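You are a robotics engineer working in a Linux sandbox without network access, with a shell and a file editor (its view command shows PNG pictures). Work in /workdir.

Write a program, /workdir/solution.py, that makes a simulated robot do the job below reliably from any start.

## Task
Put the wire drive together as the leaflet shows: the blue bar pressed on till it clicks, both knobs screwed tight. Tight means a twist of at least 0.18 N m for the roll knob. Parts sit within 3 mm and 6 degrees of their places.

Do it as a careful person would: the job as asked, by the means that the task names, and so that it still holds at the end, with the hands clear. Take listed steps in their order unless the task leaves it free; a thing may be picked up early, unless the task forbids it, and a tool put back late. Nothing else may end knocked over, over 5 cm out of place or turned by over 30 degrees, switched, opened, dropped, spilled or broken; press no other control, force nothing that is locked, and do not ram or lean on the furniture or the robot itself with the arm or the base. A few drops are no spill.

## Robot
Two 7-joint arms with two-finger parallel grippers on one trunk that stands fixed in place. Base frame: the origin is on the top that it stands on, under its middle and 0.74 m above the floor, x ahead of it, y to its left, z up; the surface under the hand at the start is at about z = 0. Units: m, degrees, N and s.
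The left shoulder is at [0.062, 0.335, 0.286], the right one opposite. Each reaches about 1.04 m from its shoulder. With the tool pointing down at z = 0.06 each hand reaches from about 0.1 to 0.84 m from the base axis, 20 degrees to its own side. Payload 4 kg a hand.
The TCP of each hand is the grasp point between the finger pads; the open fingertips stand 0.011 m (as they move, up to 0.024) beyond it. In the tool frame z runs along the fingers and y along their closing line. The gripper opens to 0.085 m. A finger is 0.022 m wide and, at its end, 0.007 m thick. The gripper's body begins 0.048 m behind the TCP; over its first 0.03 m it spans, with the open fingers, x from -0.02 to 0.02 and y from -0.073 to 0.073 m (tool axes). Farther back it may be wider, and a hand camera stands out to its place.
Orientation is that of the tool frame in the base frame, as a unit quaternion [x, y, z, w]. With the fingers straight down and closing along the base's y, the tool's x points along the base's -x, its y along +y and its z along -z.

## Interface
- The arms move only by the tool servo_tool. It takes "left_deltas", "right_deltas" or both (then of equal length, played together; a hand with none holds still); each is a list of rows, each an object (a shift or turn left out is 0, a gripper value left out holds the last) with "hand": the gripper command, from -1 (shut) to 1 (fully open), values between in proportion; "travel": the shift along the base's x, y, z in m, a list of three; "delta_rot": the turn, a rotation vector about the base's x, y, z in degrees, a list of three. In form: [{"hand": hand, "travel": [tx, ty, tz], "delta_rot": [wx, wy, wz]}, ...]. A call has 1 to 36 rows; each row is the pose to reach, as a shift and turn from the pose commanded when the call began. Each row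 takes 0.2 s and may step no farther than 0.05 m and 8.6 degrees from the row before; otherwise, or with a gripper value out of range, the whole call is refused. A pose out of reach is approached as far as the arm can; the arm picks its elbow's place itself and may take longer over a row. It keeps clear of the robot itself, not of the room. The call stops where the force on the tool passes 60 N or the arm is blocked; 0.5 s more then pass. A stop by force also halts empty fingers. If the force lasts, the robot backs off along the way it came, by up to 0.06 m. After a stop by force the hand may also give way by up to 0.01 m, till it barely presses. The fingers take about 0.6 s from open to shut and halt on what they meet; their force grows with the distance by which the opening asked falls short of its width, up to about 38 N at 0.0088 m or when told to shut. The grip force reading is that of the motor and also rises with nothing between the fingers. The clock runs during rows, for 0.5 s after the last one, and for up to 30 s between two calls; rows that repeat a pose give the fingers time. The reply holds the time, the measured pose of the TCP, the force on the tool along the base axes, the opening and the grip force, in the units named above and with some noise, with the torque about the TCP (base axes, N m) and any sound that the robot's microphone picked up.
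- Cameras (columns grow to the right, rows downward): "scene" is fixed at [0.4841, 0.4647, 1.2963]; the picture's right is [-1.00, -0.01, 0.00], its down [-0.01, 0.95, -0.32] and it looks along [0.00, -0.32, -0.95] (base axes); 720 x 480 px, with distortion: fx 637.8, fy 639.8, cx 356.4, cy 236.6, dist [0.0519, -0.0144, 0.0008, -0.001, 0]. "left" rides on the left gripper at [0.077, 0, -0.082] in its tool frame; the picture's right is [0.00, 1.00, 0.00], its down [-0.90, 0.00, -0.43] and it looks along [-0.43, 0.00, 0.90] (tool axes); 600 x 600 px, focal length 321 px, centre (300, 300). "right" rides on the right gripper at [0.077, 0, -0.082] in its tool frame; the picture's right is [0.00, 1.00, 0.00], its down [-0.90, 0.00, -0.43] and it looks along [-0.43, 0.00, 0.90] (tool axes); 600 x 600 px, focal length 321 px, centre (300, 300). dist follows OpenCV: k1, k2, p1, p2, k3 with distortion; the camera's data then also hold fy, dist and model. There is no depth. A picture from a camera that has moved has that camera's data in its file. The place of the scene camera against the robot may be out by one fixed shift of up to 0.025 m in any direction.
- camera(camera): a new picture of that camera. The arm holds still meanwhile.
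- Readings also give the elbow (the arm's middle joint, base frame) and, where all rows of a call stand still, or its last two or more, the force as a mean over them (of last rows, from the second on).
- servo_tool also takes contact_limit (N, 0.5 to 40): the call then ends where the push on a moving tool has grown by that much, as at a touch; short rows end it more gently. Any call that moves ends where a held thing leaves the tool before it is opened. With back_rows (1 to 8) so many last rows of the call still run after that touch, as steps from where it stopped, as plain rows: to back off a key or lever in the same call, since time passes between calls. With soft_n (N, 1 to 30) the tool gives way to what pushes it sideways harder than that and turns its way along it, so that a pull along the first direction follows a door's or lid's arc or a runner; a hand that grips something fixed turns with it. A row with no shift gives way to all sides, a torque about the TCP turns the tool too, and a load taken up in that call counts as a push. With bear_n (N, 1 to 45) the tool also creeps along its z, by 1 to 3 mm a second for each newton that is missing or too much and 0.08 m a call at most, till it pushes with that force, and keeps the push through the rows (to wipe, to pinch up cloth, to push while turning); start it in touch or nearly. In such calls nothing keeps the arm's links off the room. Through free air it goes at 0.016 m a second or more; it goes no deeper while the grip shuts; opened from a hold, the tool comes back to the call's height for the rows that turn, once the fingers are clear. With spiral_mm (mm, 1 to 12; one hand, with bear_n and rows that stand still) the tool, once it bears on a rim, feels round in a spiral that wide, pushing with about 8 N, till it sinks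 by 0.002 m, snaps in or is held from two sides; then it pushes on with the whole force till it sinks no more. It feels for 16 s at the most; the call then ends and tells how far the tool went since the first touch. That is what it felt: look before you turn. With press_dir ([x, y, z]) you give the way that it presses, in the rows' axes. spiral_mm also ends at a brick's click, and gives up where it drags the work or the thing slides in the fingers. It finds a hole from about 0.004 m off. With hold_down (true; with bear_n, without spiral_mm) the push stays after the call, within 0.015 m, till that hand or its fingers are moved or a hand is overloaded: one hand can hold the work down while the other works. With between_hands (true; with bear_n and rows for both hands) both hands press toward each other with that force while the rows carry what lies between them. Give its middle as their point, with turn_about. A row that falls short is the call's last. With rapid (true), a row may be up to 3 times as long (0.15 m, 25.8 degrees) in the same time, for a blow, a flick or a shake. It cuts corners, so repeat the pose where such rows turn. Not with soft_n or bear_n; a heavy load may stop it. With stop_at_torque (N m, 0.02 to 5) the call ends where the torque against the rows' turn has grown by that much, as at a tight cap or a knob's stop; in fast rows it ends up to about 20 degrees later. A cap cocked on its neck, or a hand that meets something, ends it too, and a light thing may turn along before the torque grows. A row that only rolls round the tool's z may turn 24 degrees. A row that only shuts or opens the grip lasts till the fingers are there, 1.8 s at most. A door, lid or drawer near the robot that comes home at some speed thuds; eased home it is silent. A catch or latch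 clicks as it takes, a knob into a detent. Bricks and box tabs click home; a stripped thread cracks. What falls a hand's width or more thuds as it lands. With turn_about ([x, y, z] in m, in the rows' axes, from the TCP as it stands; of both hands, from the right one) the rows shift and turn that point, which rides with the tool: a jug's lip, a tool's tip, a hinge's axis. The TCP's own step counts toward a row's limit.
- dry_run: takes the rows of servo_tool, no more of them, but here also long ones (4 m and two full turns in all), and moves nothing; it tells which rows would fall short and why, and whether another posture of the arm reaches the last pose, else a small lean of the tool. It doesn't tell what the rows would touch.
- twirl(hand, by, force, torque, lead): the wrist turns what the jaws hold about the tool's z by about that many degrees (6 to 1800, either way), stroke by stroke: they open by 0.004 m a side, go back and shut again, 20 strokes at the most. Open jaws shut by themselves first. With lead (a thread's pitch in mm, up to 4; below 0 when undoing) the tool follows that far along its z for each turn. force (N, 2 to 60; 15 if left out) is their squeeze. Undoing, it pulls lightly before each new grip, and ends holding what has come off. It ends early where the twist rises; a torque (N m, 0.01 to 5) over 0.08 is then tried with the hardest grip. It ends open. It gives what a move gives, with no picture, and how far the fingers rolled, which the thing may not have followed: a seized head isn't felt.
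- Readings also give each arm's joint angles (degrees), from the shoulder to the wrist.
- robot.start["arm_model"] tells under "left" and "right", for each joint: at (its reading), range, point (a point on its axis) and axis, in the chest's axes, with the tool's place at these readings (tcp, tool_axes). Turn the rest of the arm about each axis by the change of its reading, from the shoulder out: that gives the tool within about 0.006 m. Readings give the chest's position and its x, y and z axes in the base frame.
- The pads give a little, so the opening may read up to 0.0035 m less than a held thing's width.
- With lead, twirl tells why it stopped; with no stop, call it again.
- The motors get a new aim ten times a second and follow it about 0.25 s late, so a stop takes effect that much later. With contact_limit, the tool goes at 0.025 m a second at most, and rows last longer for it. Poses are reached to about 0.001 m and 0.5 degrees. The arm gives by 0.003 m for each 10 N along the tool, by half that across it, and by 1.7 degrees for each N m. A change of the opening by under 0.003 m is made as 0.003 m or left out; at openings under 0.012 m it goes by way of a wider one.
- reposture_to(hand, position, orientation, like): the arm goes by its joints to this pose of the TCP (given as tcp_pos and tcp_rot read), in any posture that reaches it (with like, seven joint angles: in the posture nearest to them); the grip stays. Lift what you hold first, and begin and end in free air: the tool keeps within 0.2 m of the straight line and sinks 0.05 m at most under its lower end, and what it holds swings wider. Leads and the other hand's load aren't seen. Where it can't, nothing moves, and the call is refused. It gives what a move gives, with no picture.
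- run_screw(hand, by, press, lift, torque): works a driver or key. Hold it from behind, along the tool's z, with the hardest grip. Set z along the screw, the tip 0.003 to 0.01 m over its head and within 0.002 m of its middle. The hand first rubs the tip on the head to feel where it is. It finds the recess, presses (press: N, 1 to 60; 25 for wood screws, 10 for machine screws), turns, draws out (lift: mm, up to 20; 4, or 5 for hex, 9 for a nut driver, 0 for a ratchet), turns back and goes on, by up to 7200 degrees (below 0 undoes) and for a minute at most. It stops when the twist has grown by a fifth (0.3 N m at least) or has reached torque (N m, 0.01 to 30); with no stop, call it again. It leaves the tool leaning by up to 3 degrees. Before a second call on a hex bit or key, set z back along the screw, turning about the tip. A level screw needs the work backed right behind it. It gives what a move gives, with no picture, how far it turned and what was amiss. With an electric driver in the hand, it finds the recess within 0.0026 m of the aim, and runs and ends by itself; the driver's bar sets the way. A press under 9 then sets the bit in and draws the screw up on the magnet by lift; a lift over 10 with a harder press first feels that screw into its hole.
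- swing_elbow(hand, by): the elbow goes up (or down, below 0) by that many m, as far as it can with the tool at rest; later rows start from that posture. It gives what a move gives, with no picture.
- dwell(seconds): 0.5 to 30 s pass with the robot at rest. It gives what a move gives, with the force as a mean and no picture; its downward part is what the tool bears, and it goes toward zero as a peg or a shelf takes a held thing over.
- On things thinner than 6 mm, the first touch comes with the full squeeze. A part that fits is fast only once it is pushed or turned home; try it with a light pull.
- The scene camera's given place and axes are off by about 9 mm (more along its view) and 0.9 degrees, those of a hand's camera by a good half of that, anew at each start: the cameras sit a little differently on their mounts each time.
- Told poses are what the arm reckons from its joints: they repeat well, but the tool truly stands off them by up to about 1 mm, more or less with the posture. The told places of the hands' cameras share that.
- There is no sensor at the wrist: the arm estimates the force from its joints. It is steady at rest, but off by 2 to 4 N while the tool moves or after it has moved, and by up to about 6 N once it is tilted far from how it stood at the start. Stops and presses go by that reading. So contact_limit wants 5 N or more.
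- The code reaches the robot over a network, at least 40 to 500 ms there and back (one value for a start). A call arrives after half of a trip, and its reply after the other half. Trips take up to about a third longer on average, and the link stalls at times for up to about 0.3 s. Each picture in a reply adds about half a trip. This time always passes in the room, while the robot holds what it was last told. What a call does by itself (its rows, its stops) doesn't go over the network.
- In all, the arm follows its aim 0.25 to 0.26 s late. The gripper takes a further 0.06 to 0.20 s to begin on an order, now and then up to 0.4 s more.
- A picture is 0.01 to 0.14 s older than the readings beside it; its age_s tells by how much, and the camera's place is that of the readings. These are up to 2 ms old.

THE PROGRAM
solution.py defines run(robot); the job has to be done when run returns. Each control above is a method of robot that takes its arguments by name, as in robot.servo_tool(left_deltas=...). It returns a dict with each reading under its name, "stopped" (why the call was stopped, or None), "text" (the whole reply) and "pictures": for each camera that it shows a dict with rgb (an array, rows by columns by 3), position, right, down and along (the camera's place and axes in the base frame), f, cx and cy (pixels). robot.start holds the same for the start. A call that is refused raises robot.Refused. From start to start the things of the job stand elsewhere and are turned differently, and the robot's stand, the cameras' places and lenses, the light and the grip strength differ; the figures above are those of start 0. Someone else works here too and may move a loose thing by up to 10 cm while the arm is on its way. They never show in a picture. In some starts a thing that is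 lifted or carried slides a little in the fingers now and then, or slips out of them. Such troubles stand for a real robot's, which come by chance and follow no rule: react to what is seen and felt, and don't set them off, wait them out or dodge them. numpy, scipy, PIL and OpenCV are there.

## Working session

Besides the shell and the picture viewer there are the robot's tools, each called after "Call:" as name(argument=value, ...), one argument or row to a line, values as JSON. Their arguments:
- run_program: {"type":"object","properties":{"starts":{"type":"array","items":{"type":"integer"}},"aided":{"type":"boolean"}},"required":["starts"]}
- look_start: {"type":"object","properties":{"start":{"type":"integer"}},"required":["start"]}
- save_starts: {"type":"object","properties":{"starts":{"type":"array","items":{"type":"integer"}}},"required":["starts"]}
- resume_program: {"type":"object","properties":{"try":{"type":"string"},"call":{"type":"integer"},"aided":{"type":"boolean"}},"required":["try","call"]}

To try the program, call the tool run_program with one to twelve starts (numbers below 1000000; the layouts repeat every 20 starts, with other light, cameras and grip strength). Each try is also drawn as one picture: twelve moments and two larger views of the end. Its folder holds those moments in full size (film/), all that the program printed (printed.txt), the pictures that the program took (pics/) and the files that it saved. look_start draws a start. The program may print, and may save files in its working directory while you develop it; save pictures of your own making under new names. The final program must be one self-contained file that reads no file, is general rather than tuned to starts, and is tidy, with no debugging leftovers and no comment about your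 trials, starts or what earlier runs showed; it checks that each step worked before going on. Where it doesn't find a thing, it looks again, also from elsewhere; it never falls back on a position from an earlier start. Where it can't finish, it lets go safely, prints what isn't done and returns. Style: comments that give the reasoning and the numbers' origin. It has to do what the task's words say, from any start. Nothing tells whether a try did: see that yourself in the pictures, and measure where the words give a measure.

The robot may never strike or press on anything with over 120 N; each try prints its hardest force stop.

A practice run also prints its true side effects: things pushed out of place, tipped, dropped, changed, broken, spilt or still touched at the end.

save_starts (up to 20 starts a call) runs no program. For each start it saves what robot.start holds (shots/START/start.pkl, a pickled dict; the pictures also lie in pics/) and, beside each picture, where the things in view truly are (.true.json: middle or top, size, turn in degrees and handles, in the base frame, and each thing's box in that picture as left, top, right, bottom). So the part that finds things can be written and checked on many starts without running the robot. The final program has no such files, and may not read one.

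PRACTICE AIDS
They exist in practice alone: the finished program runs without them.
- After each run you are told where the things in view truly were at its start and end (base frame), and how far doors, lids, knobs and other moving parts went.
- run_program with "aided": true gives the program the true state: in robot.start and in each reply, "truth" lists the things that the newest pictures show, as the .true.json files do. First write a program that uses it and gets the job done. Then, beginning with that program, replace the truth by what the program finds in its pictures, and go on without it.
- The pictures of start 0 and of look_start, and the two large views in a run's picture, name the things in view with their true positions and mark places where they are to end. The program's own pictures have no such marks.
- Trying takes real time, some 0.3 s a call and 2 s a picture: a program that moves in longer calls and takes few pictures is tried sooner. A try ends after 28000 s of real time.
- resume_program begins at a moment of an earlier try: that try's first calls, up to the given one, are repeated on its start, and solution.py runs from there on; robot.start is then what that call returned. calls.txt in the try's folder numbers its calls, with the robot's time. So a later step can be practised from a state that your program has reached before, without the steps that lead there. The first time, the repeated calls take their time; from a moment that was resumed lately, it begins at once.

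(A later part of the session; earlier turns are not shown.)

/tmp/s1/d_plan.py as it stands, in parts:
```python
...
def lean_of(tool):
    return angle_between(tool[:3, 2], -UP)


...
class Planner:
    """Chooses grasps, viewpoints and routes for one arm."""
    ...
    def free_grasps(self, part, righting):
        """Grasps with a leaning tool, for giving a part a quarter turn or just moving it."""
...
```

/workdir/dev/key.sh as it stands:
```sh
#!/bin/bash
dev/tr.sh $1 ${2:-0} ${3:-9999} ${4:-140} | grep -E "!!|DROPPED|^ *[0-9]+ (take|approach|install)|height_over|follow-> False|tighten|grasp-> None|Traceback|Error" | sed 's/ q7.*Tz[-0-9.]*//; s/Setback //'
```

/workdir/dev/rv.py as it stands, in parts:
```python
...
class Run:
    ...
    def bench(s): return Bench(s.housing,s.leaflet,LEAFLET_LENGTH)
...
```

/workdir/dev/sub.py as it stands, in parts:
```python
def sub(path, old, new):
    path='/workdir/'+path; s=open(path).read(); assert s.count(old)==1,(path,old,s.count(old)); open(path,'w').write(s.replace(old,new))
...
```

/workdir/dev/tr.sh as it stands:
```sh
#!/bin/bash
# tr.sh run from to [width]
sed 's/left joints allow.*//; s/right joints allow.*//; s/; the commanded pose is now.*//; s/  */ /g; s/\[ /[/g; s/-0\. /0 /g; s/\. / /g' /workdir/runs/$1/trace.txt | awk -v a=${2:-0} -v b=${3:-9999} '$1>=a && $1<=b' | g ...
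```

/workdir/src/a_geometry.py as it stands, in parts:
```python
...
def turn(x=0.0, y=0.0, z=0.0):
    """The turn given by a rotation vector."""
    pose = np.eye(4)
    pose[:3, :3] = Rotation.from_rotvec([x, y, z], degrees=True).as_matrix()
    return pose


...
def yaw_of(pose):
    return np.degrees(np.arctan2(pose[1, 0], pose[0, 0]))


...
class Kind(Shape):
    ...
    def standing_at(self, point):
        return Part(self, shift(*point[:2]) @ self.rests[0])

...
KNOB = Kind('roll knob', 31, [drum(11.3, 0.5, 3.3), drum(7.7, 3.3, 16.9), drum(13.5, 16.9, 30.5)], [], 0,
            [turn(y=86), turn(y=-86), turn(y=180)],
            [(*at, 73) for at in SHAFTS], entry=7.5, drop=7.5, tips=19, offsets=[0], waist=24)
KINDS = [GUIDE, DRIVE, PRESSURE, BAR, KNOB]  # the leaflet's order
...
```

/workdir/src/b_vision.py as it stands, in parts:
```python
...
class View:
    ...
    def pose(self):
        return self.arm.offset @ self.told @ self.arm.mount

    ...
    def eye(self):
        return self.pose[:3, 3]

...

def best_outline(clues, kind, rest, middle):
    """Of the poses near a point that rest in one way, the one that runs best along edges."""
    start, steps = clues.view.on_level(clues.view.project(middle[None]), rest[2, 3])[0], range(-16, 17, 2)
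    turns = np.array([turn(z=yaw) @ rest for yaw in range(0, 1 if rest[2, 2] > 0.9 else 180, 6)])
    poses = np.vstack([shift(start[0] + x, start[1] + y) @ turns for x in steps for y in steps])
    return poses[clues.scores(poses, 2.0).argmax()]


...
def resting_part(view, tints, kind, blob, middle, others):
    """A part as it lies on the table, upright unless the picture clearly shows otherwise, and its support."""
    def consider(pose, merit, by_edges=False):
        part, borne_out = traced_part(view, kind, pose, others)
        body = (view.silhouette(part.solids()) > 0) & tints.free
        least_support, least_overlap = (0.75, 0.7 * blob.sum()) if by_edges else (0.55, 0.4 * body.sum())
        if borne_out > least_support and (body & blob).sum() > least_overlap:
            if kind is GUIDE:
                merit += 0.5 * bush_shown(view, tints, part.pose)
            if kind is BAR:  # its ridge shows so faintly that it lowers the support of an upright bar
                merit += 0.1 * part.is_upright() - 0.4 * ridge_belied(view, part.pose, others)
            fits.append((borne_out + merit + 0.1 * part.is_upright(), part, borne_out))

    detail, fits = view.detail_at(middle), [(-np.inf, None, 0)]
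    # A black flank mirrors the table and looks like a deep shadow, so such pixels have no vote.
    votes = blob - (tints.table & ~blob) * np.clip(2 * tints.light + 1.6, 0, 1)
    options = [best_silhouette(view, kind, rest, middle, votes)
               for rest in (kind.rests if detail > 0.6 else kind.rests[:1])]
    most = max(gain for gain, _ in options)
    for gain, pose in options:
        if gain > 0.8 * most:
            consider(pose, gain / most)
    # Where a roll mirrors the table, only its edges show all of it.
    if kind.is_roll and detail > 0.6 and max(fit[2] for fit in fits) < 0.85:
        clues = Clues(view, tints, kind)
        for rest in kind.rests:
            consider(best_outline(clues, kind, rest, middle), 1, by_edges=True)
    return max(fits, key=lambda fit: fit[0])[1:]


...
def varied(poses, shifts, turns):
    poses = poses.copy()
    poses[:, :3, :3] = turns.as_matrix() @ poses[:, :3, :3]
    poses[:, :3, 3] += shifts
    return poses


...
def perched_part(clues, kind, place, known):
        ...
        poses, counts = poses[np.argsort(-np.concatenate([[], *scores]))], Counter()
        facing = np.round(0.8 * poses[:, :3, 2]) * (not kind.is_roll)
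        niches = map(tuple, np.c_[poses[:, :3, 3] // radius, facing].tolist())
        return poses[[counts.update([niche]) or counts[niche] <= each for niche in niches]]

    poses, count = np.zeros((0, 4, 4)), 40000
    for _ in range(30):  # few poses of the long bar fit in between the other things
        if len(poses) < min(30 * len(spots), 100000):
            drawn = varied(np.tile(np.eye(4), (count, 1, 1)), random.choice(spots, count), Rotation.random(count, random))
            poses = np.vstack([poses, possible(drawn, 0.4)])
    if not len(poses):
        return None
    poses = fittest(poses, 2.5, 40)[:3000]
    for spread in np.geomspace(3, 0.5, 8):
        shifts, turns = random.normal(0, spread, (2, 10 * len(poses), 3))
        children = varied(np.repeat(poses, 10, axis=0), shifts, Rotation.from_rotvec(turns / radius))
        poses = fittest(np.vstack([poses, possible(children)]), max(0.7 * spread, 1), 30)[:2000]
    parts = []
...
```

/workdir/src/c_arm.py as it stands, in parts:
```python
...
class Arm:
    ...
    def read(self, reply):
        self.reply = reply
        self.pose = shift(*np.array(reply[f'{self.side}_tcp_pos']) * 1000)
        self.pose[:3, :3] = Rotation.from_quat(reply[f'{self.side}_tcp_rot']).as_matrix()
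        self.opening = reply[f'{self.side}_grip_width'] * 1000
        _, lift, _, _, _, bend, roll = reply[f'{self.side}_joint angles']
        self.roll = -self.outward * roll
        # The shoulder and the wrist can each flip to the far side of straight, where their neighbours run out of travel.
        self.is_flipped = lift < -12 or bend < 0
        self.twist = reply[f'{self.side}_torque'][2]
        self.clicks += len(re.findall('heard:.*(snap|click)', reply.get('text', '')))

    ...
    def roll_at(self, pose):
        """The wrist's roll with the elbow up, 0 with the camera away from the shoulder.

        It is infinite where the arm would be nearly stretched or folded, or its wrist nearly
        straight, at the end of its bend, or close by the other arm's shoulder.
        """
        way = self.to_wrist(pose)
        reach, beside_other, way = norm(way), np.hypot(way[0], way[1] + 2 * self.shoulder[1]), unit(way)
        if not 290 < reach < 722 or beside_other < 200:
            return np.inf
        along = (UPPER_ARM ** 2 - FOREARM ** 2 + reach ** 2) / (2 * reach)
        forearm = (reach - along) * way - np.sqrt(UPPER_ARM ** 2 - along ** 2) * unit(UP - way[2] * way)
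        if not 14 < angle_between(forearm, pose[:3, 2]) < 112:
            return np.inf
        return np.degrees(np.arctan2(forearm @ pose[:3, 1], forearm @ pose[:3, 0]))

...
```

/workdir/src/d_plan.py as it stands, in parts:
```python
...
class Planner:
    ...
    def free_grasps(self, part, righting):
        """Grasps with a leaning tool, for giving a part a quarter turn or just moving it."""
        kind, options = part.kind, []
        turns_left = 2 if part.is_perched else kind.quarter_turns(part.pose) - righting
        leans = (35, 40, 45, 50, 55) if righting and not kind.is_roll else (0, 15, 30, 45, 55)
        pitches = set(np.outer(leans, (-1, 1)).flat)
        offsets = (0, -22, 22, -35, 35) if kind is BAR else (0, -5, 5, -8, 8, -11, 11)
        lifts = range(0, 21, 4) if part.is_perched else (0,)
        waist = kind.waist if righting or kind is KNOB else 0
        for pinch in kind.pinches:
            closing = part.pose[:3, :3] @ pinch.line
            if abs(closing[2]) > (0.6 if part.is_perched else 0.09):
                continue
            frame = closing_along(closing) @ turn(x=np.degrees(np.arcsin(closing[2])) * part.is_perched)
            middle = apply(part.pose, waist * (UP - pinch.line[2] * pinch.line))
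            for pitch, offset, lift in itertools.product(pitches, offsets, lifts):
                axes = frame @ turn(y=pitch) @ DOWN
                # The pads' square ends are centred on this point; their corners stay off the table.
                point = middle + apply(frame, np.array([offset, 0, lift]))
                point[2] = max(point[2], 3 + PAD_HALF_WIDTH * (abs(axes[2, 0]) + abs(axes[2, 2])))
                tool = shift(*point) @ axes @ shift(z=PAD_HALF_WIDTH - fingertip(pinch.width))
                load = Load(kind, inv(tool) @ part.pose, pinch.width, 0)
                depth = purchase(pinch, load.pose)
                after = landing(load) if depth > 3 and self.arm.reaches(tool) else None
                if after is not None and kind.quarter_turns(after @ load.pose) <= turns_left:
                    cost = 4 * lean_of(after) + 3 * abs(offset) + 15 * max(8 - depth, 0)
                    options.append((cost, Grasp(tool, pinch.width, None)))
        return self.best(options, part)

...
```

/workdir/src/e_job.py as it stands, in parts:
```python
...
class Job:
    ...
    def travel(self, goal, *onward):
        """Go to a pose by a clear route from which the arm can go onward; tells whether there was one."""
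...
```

```bash
cd /workdir; cat > /tmp/ed.py <<'EOF'
exec(open('/workdir/dev/sub.py').read())
sub('src/b_vision.py', "def best_outline(clues, kind, rest, middle):", "def best_outline(clues, rest, middle):")
sub('src/b_vision.py', "best_outline(clues, kind, rest, middle), 1", "best_outline(clues, rest, middle), 1")
sub('src/b_vision.py', """            drawn = varied(np.tile(np.eye(4), (count, 1, 1)), random.choice(spots, count), Rotation.random(count, random))
""", """            turns = Rotation.random(count, random)
            drawn = varied(np.tile(np.eye(4), (count, 1, 1)), random.choice(spots, count), turns)
""")
sub('src/c_arm.py', "        # The shoulder and the wrist can each flip to the far side of straight, where their neighbours run out of travel.\n",
 "        # Shoulder and wrist can each flip to the far side of straight, where their neighbours run out of travel.\n")
EOF
python3 /tmp/ed.py; ./build.sh final; cp -r src /tmp/src_031; python3 dev/t_q.py 031_start602 0 40 | head -30; for s in 601 604 607 612 615 616; do echo == $s; dev/key.sh 031_start$s 0 999 125 | grep -vE "height_over|tighten|approach"; done
```

```text
2067 solution.py
0 servo [446.  69. 250.   0.  -0. -90.] [  47.   24.   19.   87.   -8.   70. -117.] elbow [184. 205. 668.] model q7 -125
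1 servo [408. 212. 390.   0.  -0.   0.] [-36.  24. -84.  82.  24.  95. 135.] elbow [191. 438. 671.] model q7 161
2 servo [408. 212. 390.   0.  -0.   0.] [-36.  24. -84.  82.  24.  95. 135.] elbow [191. 438. 671.] model q7 161
3 servo [500. 170. 390.   0.   0.   0.] [-13.  36. -71.  63.  34. 102. 134.] elbow [291. 395. 631.] model q7 159
4 repos [500. 170. 389.  -0.  -0.  -0.] [-15.  43. -88.  63.  46. 108. 126.] elbow [331. 415. 596.] model q7 160
5 servo [500. 170. 390.  -0.  -0.  -0.] [-15.  43. -88.  63.  46. 108. 126.] elbow [331. 415. 597.] model q7 160
6 repos [500. 170. 390.  -0.  -0.  -0.] [-15.  43. -88.  63.  46. 108. 126.] elbow [331. 415. 597.] model q7 160
7 servo [580. 170. 391.   0.  -0.   0.] [ -4.  47. -74.  42.  49. 112. 140.] elbow [361. 359. 579.] model q7 162
9 servo [440. 170. 390.   0.  -0.   0.] [-22.  34. -85.  74.  34. 101. 125.] elbow [269. 426. 639.] model q7 156
11 servo [300. 170. 389.   0.  -0.   0.] [ -44.   23. -108.   93.   22.   94.  116.] elbow [166. 453. 674.] model q7 145
13 servo [300. 170. 389.   0.  -0.   0.] [ -44.   23. -108.   93.   22.   94.  116.] elbow [166. 453. 674.] model q7 145
15 servo [300. 170. 389.   0.  -0.   0.] [ -44.   23. -108.   93.   22.   94.  116.] elbow [166. 453. 674.] model q7 145
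17 servo [300. 170. 389.   0.  -0.   0.] [ -44.   23. -108.   93.   22.   94.  116.] elbow [166. 453. 674.] model q7 145
19 servo [300. 170. 389.   0.  -0.   0.] [ -44.   23. -108.   93.   22.   94.  116.] elbow [166. 453. 674.] model q7 145
21 servo [480.  54. 280.   0.   0.  60.] [  5.  38. -55.  74.  30.  84.  63.] elbow [314. 318. 622.] model q7 86
24 servo [480.  53. 150.  -0.  -0.  60.] [  5.  45. -51.  88.  37.  65.  57.] elbow [354. 314. 587.] model q7 86
27 servo [480.  53. 151.  -0.   0. 150.] [ 16.  38. -28.  88.  20.  59. -19.] elbow [309. 265. 619.] model q7 -4
30 servo [ 480.   53.  150.   -0.    0. -120.] [ 31.  35.  -3.  88.   2.  57. -95.] elbow [269. 210. 631.] model q7 -94
33 servo [480.  52. 150.   0.   0.   7.] [  1.  51. -63.  87.  47.  72. 103.] elbow [384. 335. 555.] model q7 139
34 servo [480.  53. 150.  -0.  -0.   0.] [ -0.  52. -64.  87.  48.  72. 109.] elbow [386. 341. 552.] model q7 146
37 servo [480.  53. 280.  -0.  -0. 150.] [ 14.  31. -33.  74.  17.  79. -16.] elbow [271. 284. 647.] model q7 -4
== 601
 51 install wire guide P[530.2 49.7 71 0 0 -0.4] 
 57 take <wire guide P[792.1 -8.5 13 0 0 87.1] d1.5> G(T[785.6 -8.2 29.3 -1.5 -30 177.1] w17+10 stage) 
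 76 take <wire guide P[375.4 1 13 0 0 99.5] d1.5> G(T[375.4 1 33 0 0 -170.5] w17+10 direct) 
 99 install drive roll P[564.3 68.6 67 0 0 -0.4] 
103 take <drive roll P[693.1 -53.9 6 0 0 17 ] d1.5> G(T[690.5 -55.9 28.6 9 -12 -143 ] w36+10 stage) 
109 follow-> False t223 T[372.3 -0.2 28.9 -0.4 -15.1 179.1] stopped in row 18 (left ha
115 take <drive roll P[376 -0.5 6 0 0 -20.9] d1.4> G(T[372.3 0.9 27.1 0 0 159.1] w36+10 direct) 
134 install drive roll P[496.3 69 67 0 0 -0.4] 
138 take <drive roll P[278.2 -75.2 6 0 0 15.4] d1.4> G(T[274.3 -76.3 27.1 0 0 -164.6] w36+10 direct) 
157 install pressure roll P[564.1 34 67 0 0 -0.4] 
160 take <pressure roll P[484.9 152.9 6 0 0 8.3] d1.5> G(T[486.8 157.6 27.5 0 0 -111.7] w30+10 direct) 
165 follow-> False t317 T[538.2 233.8 109.5 -0.1 0 -176.2] stopped in row 13 (left hand)
165 !! the pressure roll slipped out
177 install wire guide P[530.2 49.7 71 0 0 -0.4] 0.02 
181 take <pressure roll P[523.4 226.6 6 0 0 -8.8] d1.5> G(T[525 231.3 27.5 0 0 -108.8] w30+10 direct) 
186 follow-> False t348 T[542.3 220.2 107.3 -0.2 -0.1 -150.9] stopped in row 10 (left ha
186 !! the pressure roll slipped out
198 install wire guide P[530.2 49.7 71 0 0 -0.4] 0.13 
202 take <pressure roll P[535.3 219 6 0 0 3.8] d1.4> G(T[534.7 214 27.5 0 0 83.8] w30+10 direct) 
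221 install pressure roll P[496.1 34.4 67 0 0 -0.4] 
225 take <pressure roll P[350.1 -92.6 6 0 0 -8.1] d1.3> G(T[354.4 -90 27.5 0 0 -148.1] w30+10 direct) 
244 install keeper bar P[530.1 34.2 81.7 0 0 -0.4] 
253 install wire guide P[530.2 49.7 71 0 0 -0.4] 0.26 
257 take <keeper bar P[175.9 57.6 7.8 0 0 125.9] d1.5> G(T[188.8 39.8 27.1 0 0 125.9] w16+10 direct) 
286 follow-> False t493 T[530.3 34.5 136.2 0.1 0.3 -0.1] 
295 install roll knob P[564.3 68.6 88.5 0 0 -0.4] 
299 take <roll knob P[701.2 27.6 15.5 0 0 0 ] d1.3> G(T[697.3 24.4 37 0 0 -140 ] w27+10 stage) 
311 take <roll knob P[549.6 175 15.5 0 0 0 ] d1.3> G(T[549.6 175 43 0 0 -140 ] w27+10 direct) 
316 follow-> False t546 T[565.1 93.6 130.9 0.4 0 111.1] stopped in row 19 (left hand): t
316 !! the roll knob slipped out
361 take <roll knob P[571.9 118 15.5 0 0 -1.6] d1.2> G(T[571.9 118 43 0 0 -91.6] w27+10 direct) 
409 install roll knob P[496.3 69 88.5 0 0 -0.4] 
412 take <roll knob P[461 -62.7 15.5 0 0 0 ] d1.3> G(T[461 -62.7 43 0 0 -160 ] w27+10 direct) 
469 install wire guide P[530.2 49.7 71 0 0 -0.4] 0.16 
== 604
 50 install wire guide P[262.1 -49.8 71 0 0 135.1] 
 57 take <wire guide P[316.9 49.6 13 0 0 130.4] d1.5> G(T[316.9 49.6 33 0 0 -49.6] w12+10 direct) 
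 76 install drive roll P[224.6 -39.4 67 0 0 135.1] 
 80 take <drive roll P[239.9 115.3 6 0 0 42.5] d1.5> G(T[237.2 118.3 27.1 0 0 132.5] w36+10 direct) 
 99 install drive roll P[272.7 -87.3 67 0 0 135.1] 
103 take <drive roll P[492.2 -76.2 6 0 0 -14.4] d1.5> G(T[488.3 -75.2 27.1 0 0 165.6] w36+10 direct) 
122 install pressure roll P[249 -14.8 67 0 0 135.1] 
125 take <pressure roll P[154.1 -103.6 6 0 0 2.4] d1.5> G(T[154.6 -100.2 29 -14.9 2 -97.6] w30+10 stage) 
130 follow-> False t242 T[160.4 -88.5 118.6 -14.9 2.1 -98 ] stopped in row 4 (right han
130 !! the pressure roll slipped out
142 install wire guide P[262.1 -49.8 71 0 0 135.1] -0.13 
146 take <pressure roll P[381 -53 6 0 0 -7.4] d1.4> G(T[385.5 -55.3 27.5 0 0 152.6] w30+10 direct) 
151 follow-> False t273 T[385.1 -55 115.4 0.1 -0.1 152.9] stopped in row 4 (right hand):
151 !! the pressure roll slipped out
163 install wire guide P[262.1 -49.8 71 0 0 135.1] -0.04 
167 take <pressure roll P[138.7 -97.7 6 0 0 8.7] d1.4> G(T[137.6 -94.5 29 -14.2 -4.8 -71.3] w30+10 stage) 
179 take <pressure roll P[299.9 74.8 6 0 0 8.7] d1.4> G(T[299.1 79.7 27.5 0 0 -81.3] w30+10 direct) 
198 install pressure roll P[297.2 -62.8 67 0 0 135.1] 
202 take <pressure roll P[382.6 -53.4 6 0 0 -8.4] d1.4> G(T[387 -55.8 27.5 0 0 151.6] w30+10 direct) 
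221 install keeper bar P[273.1 -38.8 81.8 0 0 135.1] 
230 install wire guide P[262.1 -49.8 71 0 0 135.1] 0.09 
234 take <keeper bar P[382.7 -333.3 7.8 0 0 -1.5] d1.5> G(T[404.7 -333.9 27.1 0 0 178.5] w16+10 direct) 
239 follow-> False t410 T[384.4 -291.6 132.8 -0.3 -0.1 -162.8] stopped in row 7 (right ha
239 !! the keeper bar slipped out
251 install wire guide P[262.1 -49.8 71 0 0 135.1] -0.03 
257 take <keeper bar T[380.2 -344.2 7.7 0 0 -174.3] d1.5> G(T[389.3 -343.3 27.7 -4.5 44.8 -174.3] w16+10 stage) 
271 take <keeper bar P[449.9 -49.9 46 105.5 -36.1 105.5] d1.3> G(T[467.2 -63.3 53.5 33.7 43.5 142.2] w16+10 stage) 
283 take <keeper bar P[450.6 -50.5 7.8 0 0 140.5] d1.3> G(T[467.6 -64.5 27.1 0 0 140.5] w16+10 direct) 
312 follow-> False t541 T[272.8 -39.7 141.9 0.2 0.1 120.1] 
321 install roll knob P[224.6 -39.4 88.5 0 0 135.1] 
325 take <roll knob P[358 -151.6 15.5 0 0 0 ] d1.3> G(T[358 -151.6 43 0 0 -60 ] w27+10 direct) 
373 install roll knob P[272.7 -87.3 88.5 0 0 135.1] 
376 take <roll knob P[70.7 95.4 15.5 0 0 0 ] d1.3> G(T[70.7 95.4 43 0 0 -30 ] w27+10 direct) 
381 follow-> False t855 T[83.2 53.3 147.9 0.4 0 -56.2] heard: thud stopped in row 9 (righ
381 !! the roll knob slipped out
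388 take <roll knob P[80.9 68.9 15.5 0 0 0 ] d1.3> G(T[80.9 68.9 43 0 0 -80 ] w27+10 direct) 
445 install wire guide P[262.1 -49.8 71 0 0 135.1] 0.35 
== 607
 51 install wire guide P[529.7 -0.2 71 0 0 -0.2] 
 58 take <wire guide P[636.8 92.3 13 0 0 38.8] d1.4> G(T[636.8 92.3 33 0 0 -141.2] w12+10 direct) 
 63 follow-> False t145 T[610.6 106.2 87.5 -0.1 0.3 -149.1] stopped in row 4 (left hand)
 63 !! the wire guide slipped out
 72 take <wire guide P[637.1 92.6 13 0 0 36.6] d1.5> G(T[637.1 92.6 33 0 0 126.6] w17+10 direct) 
 91 install drive roll P[563.8 18.8 67 0 0 -0.2] 
 95 take <drive roll P[445.3 105.5 6 0 0 -34.9] d1.5> G(T[443 102.2 27.1 0 0 -124.9] w36+10 direct) 
100 follow-> False t205 T[457.3 144.1 80.4 0 -0.3 -125.1] stopped in row 4 (left hand):
100 !! the drive roll slipped out
139 install wire guide P[529.7 -0.2 71 0 0 -0.2] -0.59 
143 take <drive roll P[436.4 116.8 6 0 0 -34.4] d1.5> G(T[438.7 120.1 27.1 0 0 55.6] w36+10 direct) 
162 install drive roll P[495.8 19.1 67 0 0 -0.2] 
166 take <drive roll P[184 -58.7 6 0 0 20.9] d1.4> G(T[180.3 -60.1 27.1 0 0 -159.1] w36+10 direct) 
185 install pressure roll P[563.6 -15.8 67 0 0 -0.2] 
188 take <pressure roll P[650.6 -40.5 6 0 0 -8 ] d1.4> G(T[655.2 -38.6 27.5 0 0 -158 ] w30+10 direct) 
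207 install pressure roll P[495.6 -15.5 67 0 0 -0.2] 
211 take <pressure roll P[528.6 114.6 6 0 0 9.5] d1.5> G(T[531.1 118.9 27.5 0 0 -120.5] w30+10 direct) 
230 install keeper bar P[529.6 -15.7 81.8 0 0 -0.2] 
239 install wire guide P[529.7 -0.2 71 0 0 -0.2] 0.23 
243 take <keeper bar P[341.6 -50.7 7.8 0 0 138.3] d1.5> G(T[358 -65.3 27.1 0 0 138.3] w16+10 direct) 
268 follow-> False t527 T[529.6 -14.8 135.4 -0.1 0.2 0 ] 
277 install roll knob P[563.8 18.8 88.5 0 0 -0.2] 
281 take <roll knob P[654.5 -101.4 15.5 0 0 0 ] d1.2> G(T[651.6 -103.1 36.6 7.5 -13 -150 ] w27+10 stage) 
293 take <roll knob P[500.5 124.7 15.5 0 0 0 ] d1.2> G(T[500.5 124.7 43 0 0 -150 ] w27+10 direct) 
298 follow-> False t584 T[523.4 151.5 105.1 -0.3 -0.1 -159.6] stopped in row 5 (left hand)
298 !! the roll knob slipped out
307 take <roll knob T[540.4 112.5 15.5 0 0 0 ] d1.3> G(T[551.3 121.7 27.7 -28.9 34.5 -140 ] w27+10 stage) 
312 follow-> False t616 T[434.8 101.8 87.2 -14 41.7 70.3] stopped in row 28 (left hand): t
312 !! the roll knob slipped out
348 take <roll knob T[440.7 198 15.5 0 0 0 ] d1.2> G(T[452.9 190.9 27.7 22.5 39 150 ] w27+10 stage) 
360 take <roll knob P[474.8 125 13.4 45.2 -77.2 48.4] d1.0> G(T[470.6 117.6 27 0 0 60.6] w27+10 stage) 
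366 follow-> False t796 T[532.7 127.7 27.4 0 0.1 -159.9] stopped in row 17 (left hand): 
372 take <roll knob P[526.8 122.5 13.4 -14.4 85.1 15.5] d1.0> G(T[534.8 125.3 27 0 0 -160.7] w27+10 stage) 
378 follow-> False t828 T[528.7 133.9 26.6 0 -0.2 -119.7] stopped in row 17 (left hand
386 take <roll knob P[524.6 126.3 13.4 -44.3 77.5 47.6] d1.0> G(T[533.6 141.6 27.7 -38.8 22.8 -120.5] w27+10 stage) 
392 follow-> False t861 T[527.3 137.5 35.6 -40.4 6.9 80 ] stopped in row 17 (left hand): t
398 take <roll knob P[525.1 125.7 15.5 0 0 0 ] d1.3> G(T[525.1 125.7 43 0 0 80 ] w27+10 direct) 
446 install roll knob P[495.8 19.1 88.5 0 0 -0.2] 
449 take <roll knob P[218.9 11.8 15.5 0 0 0 ] d1.3> G(T[218.9 11.8 43 0 0 -160 ] w27+10 direct) 
506 install wire guide P[529.7 -0.2 71 0 0 -0.2] -0.24 
== 612
 51 install wire guide P[529.8 0.2 71 0 0 0.3] 
 58 take <wire guide P[691.1 31.9 13 0 0 40.3] d1.5> G(T[691.1 31.9 33 0 0 -139.7] w12+10 direct) 
 82 install drive roll P[563.7 19.4 67 0 0 0.3] 
 86 take <drive roll P[666.8 -65.6 6 0 0 25.2] d1.5> G(T[664.2 -67.4 28.6 8.7 -12.3 35.2] w36+10 stage) 
 92 follow-> False t203 T[297.9 -1.8 28.3 7.5 -13 29.8] stopped in row 17 (left hand): 
 98 take <drive roll P[319.8 85 6 0 0 12.2] d1.5> G(T[319 88.9 27.1 0 0 102.2] w36+10 direct) 
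103 follow-> False t226 T[389.9 156.6 95.3 -0.2 0.1 98.7] stopped in row 7 (left hand): 
103 !! the drive roll slipped out
115 install wire guide P[529.8 0.2 71 0 0 0.3] -0.27 
119 take <drive roll P[358.1 120.4 6 0 0 10.7] d1.4> G(T[354.2 119.7 27.1 0 0 -169.3] w36+10 direct) 
138 install drive roll P[495.7 19.1 67 0 0 0.3] 
142 take <drive roll P[300.8 0.2 6 0 0 19.7] d1.4> G(T[297 -1.1 27.1 0 0 -160.3] w36+10 direct) 
161 install pressure roll P[563.9 -15.2 67 0 0 0.3] 
164 take <pressure roll P[447.6 96.3 6 0 0 -7.1] d1.4> G(T[450.6 100.3 27.5 0 0 -127.1] w30+10 direct) 
183 install pressure roll P[495.9 -15.5 67 0 0 0.3] 
187 take <pressure roll P[737.8 -48 6 0 0 12.8] d1.5> G(T[734.5 -48.2 29 0.7 -15 -177.2] w30+10 stage) 
199 take <pressure roll P[450.4 125.2 6 0 0 9.2] d1.4> G(T[455.3 126 27.5 0 0 -170.8] w30+10 direct) 
218 install keeper bar P[529.9 -15.3 81.8 0 0 0.3] 
227 install wire guide P[529.8 0.2 71 0 0 0.3] 0.48 
231 take <keeper bar P[225.4 120.7 7.8 0 0 91.7] d1.4> G(T[225.5 117.3 29 15 0.5 91.7] w16+10 stage) 
243 take <keeper bar P[375.1 50.5 7.8 0 0 100 ] d1.4> G(T[378.9 28.8 27.1 0 0 100 ] w16+10 direct) 
268 follow-> False t513 T[529.9 -15.1 135.1 0.5 0.1 0.2] 
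277 install roll knob P[563.7 19.4 88.5 0 0 0.3] 
281 take <roll knob P[369.2 -38.5 15.5 0 0 0 ] d1.3> G(T[369.2 -38.5 43 0 0 -140 ] w27+10 direct) 
329 install roll knob P[495.7 19.1 88.5 0 0 0.3] 
329 grasp-> None  
332 grasp-> None  
337 follow-> False t808 T[774.3 -160.1 24.2 -21.1 -21.4 30 ] 
372 grasp-> None  
377 follow-> False t923 T[776.6 -161.7 26.9 -21.3 -21.1 -120 ] 
381 grasp-> None  
384 grasp-> None  
388 follow-> False t956 T[781.8 -139.1 27.3 -21.3 -21.2 120.1] 
396 take <roll knob P[765.1 -172.1 13.4 39 -79.5 41.8] d1.2> G(T[756 -165 29.3 -18.4 -23.7 142.3] w31+10 stage) 
411 take <roll knob P[373.1 0 13.4 60.5 -69.8 64.9] d1.1> G(T[370.8 -15.7 29 34.6 -5 81.8] w27+10 stage) 
417 follow-> False t1021 T[340.1 -75.3 33.3 -0.2 51.3 0.3] stopped in row 18 (left ha
423 take <roll knob P[325.6 -76.2 15.5 0 0 0 ] d1.3> G(T[325.6 -76.2 43 0 0 40 ] w27+10 direct) 
== 615
 51 install wire guide P[529.7 0.3 71 0 0 0 ] 
 57 take <wire guide P[688.1 -60.3 13 0 0 148.9] d1.3> G(T[685.3 -58.6 29 -7.7 -12.8 148.9] w12+10 stage) 
 69 take <wire guide P[475.5 149.4 13 0 0 121.1] d1.5> G(T[475.5 149.4 33 0 0 121.1] w12+10 direct) 
 92 install drive roll P[563.7 19.4 67 0 0 0 ] 
 96 take <drive roll P[546.8 114.3 6 0 0 -23.6] d1.3> G(T[548.4 118 27.1 0 0 66.4] w36+10 direct) 
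115 install drive roll P[495.7 19.4 67 0 0 0 ] 
122 take <drive roll P[741.5 103.6 6 0 0 -31.4] d1.4> G(T[733.7 105.2 26.6 0 0 168.6] w36+10 stage) 
126 !! the fingers missed the drive roll
138 install wire guide P[529.7 0.3 71 0 0 0 ] 0.13 
141 take <drive roll P[805.2 36.2 6 0 0 -44.8] d1.5> G(T[802.3 37.5 28.6 -6.3 -13.6 155.2] w36+10 stage) 
153 take <drive roll P[550.3 125.1 6 0 0 -39.8] d1.5> G(T[547.2 127.6 27.1 0 0 140.2] w36+10 direct) 
172 install pressure roll P[563.7 -15.2 67 0 0 0 ] 
175 take <pressure roll P[702 -5.4 6 0 0 11.2] d1.4> G(T[699.5 -7.6 29 9.9 -11.3 -138.8] w30+10 stage) 
187 take <pressure roll P[549.8 125.3 6 0 0 -6.5] d1.4> G(T[554 128.1 27.5 0 0 -146.5] w30+10 direct) 
206 install pressure roll P[495.7 -15.2 67 0 0 0 ] 
210 take <pressure roll P[308.3 -26.5 6 0 0 -6.5] d1.4> G(T[312.5 -23.7 27.5 0 0 -146.5] w30+10 direct) 
229 install keeper bar P[529.7 -15.2 81.7 0 0 0 ] 
238 install wire guide P[529.7 0.3 71 0 0 0 ] 0.66 
242 take <keeper bar P[347.2 -89.5 7.8 0 0 9.5] d1.4> G(T[325.5 -93.2 27.1 0 0 9.5] w16+10 direct) 
267 follow-> False t470 T[528.7 -14.7 135.8 -0.1 0.3 0.3] 
276 install roll knob P[563.7 19.4 88.5 0 0 0 ] 
280 take <roll knob P[539.4 -99 15.5 0 0 -0.1] d1.0> G(T[539.4 -99 43 0 0 179.9] w27+10 direct) 
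328 install roll knob P[495.7 19.4 88.5 0 0 0 ] 
331 take <roll knob P[738 -108.6 15.5 0 0 3.7] d1.4> G(T[727.8 -103.6 36.6 -6.7 -13.4 153.7] w27+10 stage) 
343 take <roll knob P[550.8 124.7 15.5 0 0 0 ] d1.3> G(T[550.8 124.7 43 0 0 150 ] w27+10 direct) 
== 616
 51 install wire guide P[529.9 0 71 0 0 0 ] 
 57 take <wire guide P[601.8 -72.5 13 0 0 38.3] d1.5> G(T[604.9 -76.4 27 0 0 128.3] w17+10 stage) 
 63 follow-> False t150 T[378.9 -3.9 27.5 -0.2 0.1 129.8] stopped in row 17 (left hand)
 73 take <wire guide P[375.5 0 13 0 0 40 ] d1.5> G(T[375.5 0 33 0 0 -140 ] w12+10 direct) 
 92 install drive roll P[563.9 19 67 0 0 0 ] 
 96 take <drive roll P[687.7 98.7 6 0 0 22.4] d1.5> G(T[686.2 102.4 27.1 0 0 112.4] w36+10 direct) 
115 install drive roll P[495.9 19.1 67 0 0 0 ] 
119 take <drive roll P[450.7 123.1 6 0 0 14.1] d1.4> G(T[446.8 122.2 27.1 0 0 -165.9] w36+10 direct) 
123 !! the fingers missed the drive roll
135 install wire guide P[529.9 0 71 0 0 0 ] -0.23 
138 take <drive roll P[389.3 131.2 6 0 0 16.8] d1.5> G(T[388.1 135 27.1 0 0 106.8] w36+10 direct) 
157 install pressure roll P[563.9 -15.6 67 0 0 0 ] 
160 take <pressure roll P[562.9 168.3 6 0 0 -9.7] d1.5> G(T[564.6 173 27.5 0 0 -109.7] w30+10 direct) 
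179 install pressure roll P[495.9 -15.5 67 0 0 0 ] 
183 take <pressure roll P[812.5 -88 6 0 0 7.4] d1.5> G(T[806.2 -86.6 29.3 -6.6 -29.3 167.4] w30+10 stage) 
195 take <pressure roll P[550.8 150.2 6 0 0 7.2] d1.4> G(T[555.5 151.6 27.5 0 0 -162.8] w30+10 direct) 
214 install keeper bar P[529.9 -15.5 81.7 0 0 0 ] 
223 install wire guide P[529.9 0 71 0 0 0 ] 0.25 
227 take <keeper bar P[270.8 47.1 7.8 0 0 152.7] d1.5> G(T[290.4 37 27.1 0 0 152.7] w16+10 direct) 
252 follow-> False t485 T[529.8 -15.5 135.1 0.1 0.1 0.1] 
261 install roll knob P[563.9 19 88.5 0 0 0 ] 
265 take <roll knob P[744.1 47.7 15.5 0 0 0 ] d1.3> G(T[741.5 45.5 36.6 9.6 -11.5 -140 ] w27+10 stage) 
277 take <roll knob P[550.8 150.3 15.5 0 0 0 ] d1.3> G(T[550.8 150.3 43 0 0 -140 ] w27+10 direct) 
325 install roll knob P[495.9 19.1 88.5 0 0 0 ] 
328 take <roll knob P[274.2 -84.1 15.5 0 0 0 ] d1.3> G(T[274.2 -84.1 43 0 0 -150 ] w27+10 direct) 
```

```bash
cd /workdir; dev/tr.sh 031_start612 329 411 190 | grep -vE "^ *[0-9]+ (dry|fit)" | sed 's/ q7 [-0-9]* / /' | head -70; echo; dev/key.sh 026_start312 240 400 130 | grep -v height; for d in runs/031_*; do echo -n "$(grep -c 'reposture->' $d/trace.txt) "; done; python3 - <<'EOF'
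import pickle,glob,numpy as np
for d in sorted(glob.glob('/workdir/runs/031_*')):
    s,tape,trace=pickle.load(open(d+'/log.pkl','rb'))[:3]
    h='right' if d[-1] in '45' and d[-2]=='0' else 'left'
    Q=np.array([r[h+'_joint angles'] for n,k,r in tape[8:] if h+'_joint angles' in r]); print(d[-3:],Q.min(0).round().astype(int),Q.max(0).round().astype(int))
EOF
```

```text
329 height_over-> -0.79  
329 install roll knob P[495.7 19.1 88.5 0 0 0.3] 
329 find roll knob P[495.7 19.1 88.5 0 0 0.3] 
329 -> <roll knob P[738.8 -215.6 15.5 0 0 0 ] d0.7> 
329 approach <roll knob P[738.8 -215.6 15.5 0 0 0 ] d0.7> 
329 grasp-> None  
329 look_at <roll knob P[738.8 -215.6 15.5 0 0 0 ] d0.7> 90 
331 follow-> True t785 T[733 -158 83.9 -39.7 -4.2 119.8] w37.1 F[-2.2, 1.9, -1.2] Tz0.13 
332 update-> [<roll knob P[738.4 -215.4 15.5 0 0 0 ] d1.2>, <pressure roll P[765.9 -463 15 0.2 90 -0.2] d0.3>] 
332 -> [<roll knob P[738.4 -215.4 15.5 0 0 0 ] d1.2>, <pressure roll P[765.9 -463 15 0.2 90 -0.2] d0.3>] 
332 grasp-> None  
332 -> [<roll knob P[738.4 -215.4 15.5 0 0 0 ] d1.2>, None] (7s cpu)
332 sweep <roll knob P[738.4 -215.4 15.5 0 0 0 ] d1.2> 
335 follow-> True t800 T[724.1 -177.8 117.2 -20.9 -20.9 30 ] w0.0 F[-1.1, 0.7, 0.1] Tz-0.11 
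336 follow-> True t804 T[748.8 -203.6 55.4 -21 -21.4 30 ] w0.0 F[0.2, -0.3, -0.7] Tz0.01 
337 follow-> False t808 T[774.3 -160.1 24.2 -21.1 -21.4 30 ] w0.0 F[0.3, 1.8, 2.3] Tz-0.14 
338 follow-> True t810 T[749.1 -135.5 82.5 -21 -21.4 30 ] w0.0 F[1.4, 0.1, -1.4] Tz-0.33 
338 look_at <roll knob P[763.4 -172.1 15.5 0 0 0 ] d0.0> 120 
340 follow-> True t814 T[750.9 -96.6 107.2 -39.7 -6.6 90.3] w0.0 F[-0.1, 0.9, -1.9] Tz-0.18 
341 update-> [<roll knob P[739.7 -201.3 13.4 -21.8 84 23.4] d0.5>] 
341 -> [<roll knob P[739.7 -201.3 13.4 -21.8 84 23.4] d0.5>] 
341 search_housing roll knob 
344 follow-> True t821 T[531.1 2.1 151.2 0.3 -0.2 60.3] w85.3 F[-0.9, 0.1, 1.0] Tz-0.03 
347 follow-> True t825 T[531.4 1.6 149.6 -0.1 -0.2 149.5] w85.3 F[-1.0, 0.6, 1.0] Tz-0.04 
350 follow-> True t830 T[529.3 1.9 149.4 0.1 0.6 -119.7] w85.3 F[-2.2, 0.8, 0.7] Tz-0.15 
354 follow-> True t840 T[530.8 1.2 150.2 0.3 -0.3 0.3] w85.3 F[-1.0, -0.6, 1.2] Tz-0.2 
357 follow-> True t846 T[631.9 103.8 151.1 -17.4 9 179.8] w85.3 F[-2.9, 0.3, 1.0] Tz-0.12 
360 follow-> True t853 T[440.8 106.4 152.3 -19.3 -3.4 -29.9] w85.3 F[-1.0, 1.2, -0.4] Tz-0.01 
364 follow-> True t863 T[415 -122.8 152.4 13.2 -15.1 89.8] w85.3 F[-0.1, 0.0, 0.3] Tz0.0 
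367 follow-> True t866 T[610.5 -89.1 159.8 0 0.2 119.9] w85.3 F[-0.6, 0.9, 1.4] Tz-0.02 
368 update-> [] 
368 update-> [] 
368 update-> [] 
368 update-> [] 
368 update-> [] 
368 update-> [<roll knob P[725.9 -182.7 15.5 0 0 0 ] d0.2>] 
368 update-> [] 
368 update-> [] 
368 perched_part-> None  (25s cpu)
368 find roll knob P[495.7 19.1 88.5 0 0 0.3] 
368 grasp-> G(T[722.4 -162.8 33.2 -44.3 -7.8 100 ] w27+10 stage)  
368 -> <roll knob P[725.9 -182.7 15.5 0 0 0 ] d0.2> 
368 approach <roll knob P[725.9 -182.7 15.5 0 0 0 ] d0.2> 
368 grasp-> G(T[722.4 -162.8 33.2 -44.3 -7.8 100 ] w27+10 stage)  
371 follow-> True t901 T[713.4 -113.4 82.3 -44.4 -7.8 100.1] w36.7 F[1.1, -0.2, -0.9] Tz-0.03 
372 update-> [<roll knob P[739.4 -201.9 13.4 -22.8 83.8 24.5] d0.5>] 
372 grasp-> None  
372 -> [<roll knob P[739.4 -201.9 13.4 -22.8 83.8 24.5] d0.5>, None] (5s cpu)
372 sweep <roll knob P[739.4 -201.9 13.4 -22.8 83.8 24.5] d0.5> 
375 follow-> True t914 T[716.7 -173.7 114.2 -21.2 -21 -120 ] w0.0 F[0.7, -0.4, -0.8] Tz-0.09 
376 follow-> True t919 T[741.3 -197.5 53.4 -21.2 -21 -120 ] w0.0 F[0.4, -0.4, 0.2] Tz0.04 
377 follow-> False t923 T[776.6 -161.7 26.9 -21.3 -21.1 -120 ] w0.0 F[-1.1, -0.3, -0.3] Tz0.18 
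378 follow-> True t925 T[751.9 -137.4 87.7 -21.3 -21.1 -120 ] w0.0 F[1.2, 0.1, -0.8] Tz-0.06 
378 look_at <roll knob P[774.8 -166.5 13.4 -22.8 83.8 24.5] d0.0> 120 
380 follow-> True t927 T[761.4 -90.5 105.5 -39.7 -7.1 -119.9] w0.0 F[-2.1, 0.8, 0.0] Tz0.07 
381 update-> [<roll knob T[754 -186.3 15.5 0 0 0 ] d1.2>, <pressure roll P[767 -462.7 15 2.7 90 -2.7] d0.5>] 
381 -> [<roll knob T[754 -186.3 15.5 0 0 0 ] d1.2>, <pressure roll P[767 -462.7 15 2.7 90 -2.7] d0.5>] 
381 search_housing roll knob 
381 find roll knob P[495.7 19.1 88.5 0 0 0.3] 
381 -> <roll knob T[754 -186.3 15.5 0 0 0 ] d1.2> 
381 approach <roll knob T[754 -186.3 15.5 0 0 0 ] d1.2> 
381 grasp-> None  
381 look_at <roll knob T[754 -186.3 15.5 0 0 0 ] d1.2> 90 
383 follow-> True t937 T[746.4 -128.6 84 -39.7 -6.2 119.9] w0.0 F[0.3, 0.3, -1.7] Tz-0.07 
384 update-> [<roll knob T[754.1 -186.4 15.5 0 0 0 ] d1.3>] 
384 -> [<roll knob T[754.1 -186.4 15.5 0 0 0 ] d1.3>] 
384 grasp-> None  
384 -> [<roll knob T[754.1 -186.4 15.5 0 0 0 ] d1.3>, None] (7s cpu)
384 sweep <roll knob T[754.1 -186.4 15.5 0 0 0 ] d1.3> 
386 follow-> True t947 T[731.2 -158.1 118.6 -21 -20.8 120.3] w0.0 F[0.0, 1.5, -1.5] Tz0.02 

246 follow-> False t488 T[528.8 -16 134.4 0.1 0.3 0.1] 
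255 install roll knob P[562.6 18.5 88.5 0 0 -0.1] 
255 approach <roll knob P[367.8 -39.6 15.5 0 0 0 ] d1.5> 
259 take <roll knob P[368.3 -38.9 15.5 0 0 0 ] d1.3> G(T[368.3 -38.9 43 0 0 -140 ] w27+10 direct) 
297 tighten-> True  
307 install roll knob P[494.6 18.6 88.5 0 0 -0.1] 
307 approach <roll knob P[735.9 -217.6 15.5 0 0 0 ] d0.4> 
307 !! the roll knob is not where it was
345 approach <roll knob P[736.2 -217 15.5 0 0 0 ] d1.1> 
349 take <roll knob P[736.6 -216.3 15.5 0 0 0 ] d1.3> G(T[734.2 -202.3 33.2 -44.3 -7.8 100 ] w27+10 stage) 
358 approach <roll knob P[373.4 1.1 15.5 0 0 0 ] d1.4> 
361 take <roll knob P[374.3 1.9 15.5 0 0 0 ] d1.4> G(T[374.3 1.9 43 0 0 -140 ] w27+10 direct) 
399 tighten-> True  
2 3 2 2 2 2 2 2 2 2 2 2 600 [ -45   23 -108   25  -30   13 -145] [ 62  75  26 136  58 100 164]
601 [ -45   21 -108   24  -51   -7 -136] [ 85  77  57 135  57 100 166]
602 [ -44   17 -108   28  -34   20 -135] [ 57  75  24 125  51 101 167]
604 [ -45    9 -108   43  -51   21 -176] [102  72  83 130  58 111 140]
605 [ -45    6 -108   43  -59   21 -176] [104  55  97 136  56 111 140]
607 [ -45   23 -108   25  -29   24 -158] [ 67  93  24 124  65 115 165]
612 [ -44   23 -108   24  -46    6 -145] [ 83  80  33 126  70 109 164]
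613 [ -45   23 -108   28  -41   24 -149] [ 50  78  25 116  62 101 162]
615 [ -45   23 -108   23  -30   16 -144] [ 46  78  24 117  59 101 165]
616 [ -45   23 -108   26  -30    8 -144] [ 68  77  26 120  55 101 164]
618 [ -44   21 -108   27  -32   22 -137] [ 52  74  25 118  51 100 165]
619 [ -44   21 -108   29  -32   26 -136] [ 75  75  25 118  60 101 165]
```

```bash
cd /workdir; cat > dev/t_far.py <<'EOF'
exec(open('/workdir/dev/rv.py').read())
# t_far.py RUN kinds : where an upright part can be gripped at all
r=Run(sys.argv[1]); K={k.name[0]:k for k in KINDS}
class Rb: start=r.tape[r.close[0]+10][2]
Rb.start=next(t[2] for t in r.tape[r.close[0]:] if 'left_tcp_pos' in t[2])
arm=Arm(Rb,r.side); b=r.bench(); b.proven+=[(750,0),(700,150),(300,150)]; pl=Planner(arm,b)
for c in sys.argv[2]:
    kind=K[c]; print(kind.name)
    for y in range(-300,251,50):
        row=''
        for x in range(700,961,20):
            part=kind.standing_at((x,y)); part.pose=part.pose@turn(z=int(sys.argv[3]) if len(sys.argv)>3 else 0); b.loose=[part]
            g=next(pl.free_grasps(part,False),None); row+='  . ' if g is None else f' {lean_of(g.tool):2.0f} '
        print(f'{y:5d}',row,flush=True)
EOF
time python3 dev/t_far.py 031_start612 r; python3 - <<'EOF'
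import glob,json,numpy as np
P=[]
for s in range(20):
    seen={}
    for f in glob.glob(f'/workdir/shots/{s}/pics/*scene*.true.json'):
        d=json.load(open(f)); d=d if isinstance(d,list) else d.get('things',d)
        for t in d:
            if t['name']!='leaflet' and 'middle' in t: P.append((s,t['name'],*np.round(np.array(t['middle'][:2])*1e3),t.get('turn')))
sh=lambda s:(60,-335) if s in(4,5) else (60,335)
P.sort(key=lambda p:-np.hypot(p[2]-60,p[3]-sh(p[0])[1]))
for p in P[:12]: print(p,round(np.hypot(p[2]-60,p[3]-sh(p[0])[1])))
EOF
```

```text
roll knob
 -300   .   .   .   .   .   .   .   .   .   .   .   .   .   . 
 -250   .   .   .   .   .   .   .   .   .   .   .   .   .   . 
 -200   .   .   .  45  45  45  45  45  55  55   .   .   .   . 
 -150  15  30  30  30  30  30  45  45  45  45  55   .   .   . 
 -100  15  15  15  30  30  30  30  45  45  45  45  55  55   . 
  -50  15  15  15  15  30  30  30  30  30  45  45  45  55  55 
    0  15  15  15  15  15  30  30  30  30  30  45  45  45  55 
   50   0  15  15  15  15  15  15  30  30  30  30  45  45  45 
  100   0   0  15  15  15  15  15  30  30  30  30  30  45  45 
  150   0   0   0  15  15  15  15  15  30  30  30  30  45  45 
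  200   0   0   0   0  15  15  15  15  15  30  30  30  30  45 
  250   0   0   0   0  15  15  15  15  15  30  30  30  30  45 
real	1m3.382s
user	1m2.439s
sys	0m0.154s
```

```bash
cd /workdir; cat > /tmp/t.py <<'EOF'
src=open('/workdir/dev/t_far.py').read().split('for c in sys.argv')[0]
import sys; sys.argv=['','031_start612']
exec(src)
base=''.join(open(f).read() for f in sorted(glob.glob('/workdir/src/[cd]_*.py')))
for name,subs in (('now',[]),('leans',[('(0, 15, 30, 45, 55)','(0, 15, 30, 37, 45, 50, 55)')]),('reach',[('reach < 722','reach < 728')]),('both',[('reach < 722','reach < 728'),('(0, 15, 30, 45, 55)','(0, 15, 30, 37, 45, 50, 55)')])):
    s=base
    for a,c in subs: assert a in s; s=s.replace(a,c)
    exec(s); arm=Arm(Rb,r.side); pl=Planner(arm,b); print(name)
    for y in range(-260,-179,20):
        row=''
        for x in range(680,801,20):
            part=KNOB.standing_at((x,y)); b.loose=[part]
            g=next(pl.free_grasps(part,False),None); row+='  . ' if g is None else f' {lean_of(g.tool):2.0f} '
        print(f'{y:5d}',row,flush=True)
print(r.leaflet[:3,3],yaw_of(r.leaflet))
EOF
time python3 /tmp/t.py; ls shots/0 shots/0/pics; head -c 600 shots/0/pics/*scene*.true.json
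```

```text
now
 -260   .   .   .   .   .   .   . 
 -240   .   .   .   .   .   .   . 
 -220   .   .   .   .   .  55  45 
 -200   .   .   .   .  45  45  45 
 -180  30  45  30  45  30  30  45 
leans
 -260   .   .   .   .   .   .   . 
 -240   .   .   .   .   .   .   . 
 -220   .   .   .   .   .  50  45 
 -200   .   .   .   .  37  37  37 
 -180  30  37  30  37  30  30  37 
reach
 -260   .   .   .   .   .   .   . 
 -240   .   .   .   .   .   .  55 
 -220   .   .   .   .   .  55  45 
 -200   .   .   .   .  45  45  45 
 -180  30  30  30  45  30  30  45 
both
 -260   .   .   .   .   .   .   . 
 -240   .   .   .   .   .   .  55 
 -220   .   .   .   .   .  50  45 
 -200   .   .   .   .  37  37  37 
 -180  30  30  30  37  30  30  37 
[ 510.7 -177.     0. ] 176.0
shots/0:
pics
start.pkl

shots/0/pics:
000_left.json
000_left.png
000_left.true.json
000_right.json
000_right.png
000_right.true.json
000_scene.json
000_scene.png
000_scene.true.json
{"time_s": 0.0, "things": [{"name": "drive roll", "centre": [0.586, -0.111, 0.006], "size": [0.036, 0.036, 0.012], "yaw": 59.0, "tilt": 0, "foot_top_z": [0.0, 0.012], "box": [301, 175, 318, 192]}, {"name": "pressure roll", "centre": [0.393, 0.044, 0.006], "size": [0.03, 0.03, 0.012], "yaw": -6.0, "tilt": 0, "foot_top_z": [0.0, 0.012], "box": [389, 245, 404, 259]}, {"name": "drive roll", "centre": [0.267, 0.137, 0.006], "size": [0.036, 0.036, 0.012], "yaw": 83.0, "tilt": 0, "foot_top_z": [0.0, 0.012], "box": [447, 287, 466, 305]}, {"name": "pressure roll", "centre": [0.36, 0.1, 0.006], "size": 
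real	4m38.516s
user	4m37.509s
sys	0m0.199s
```

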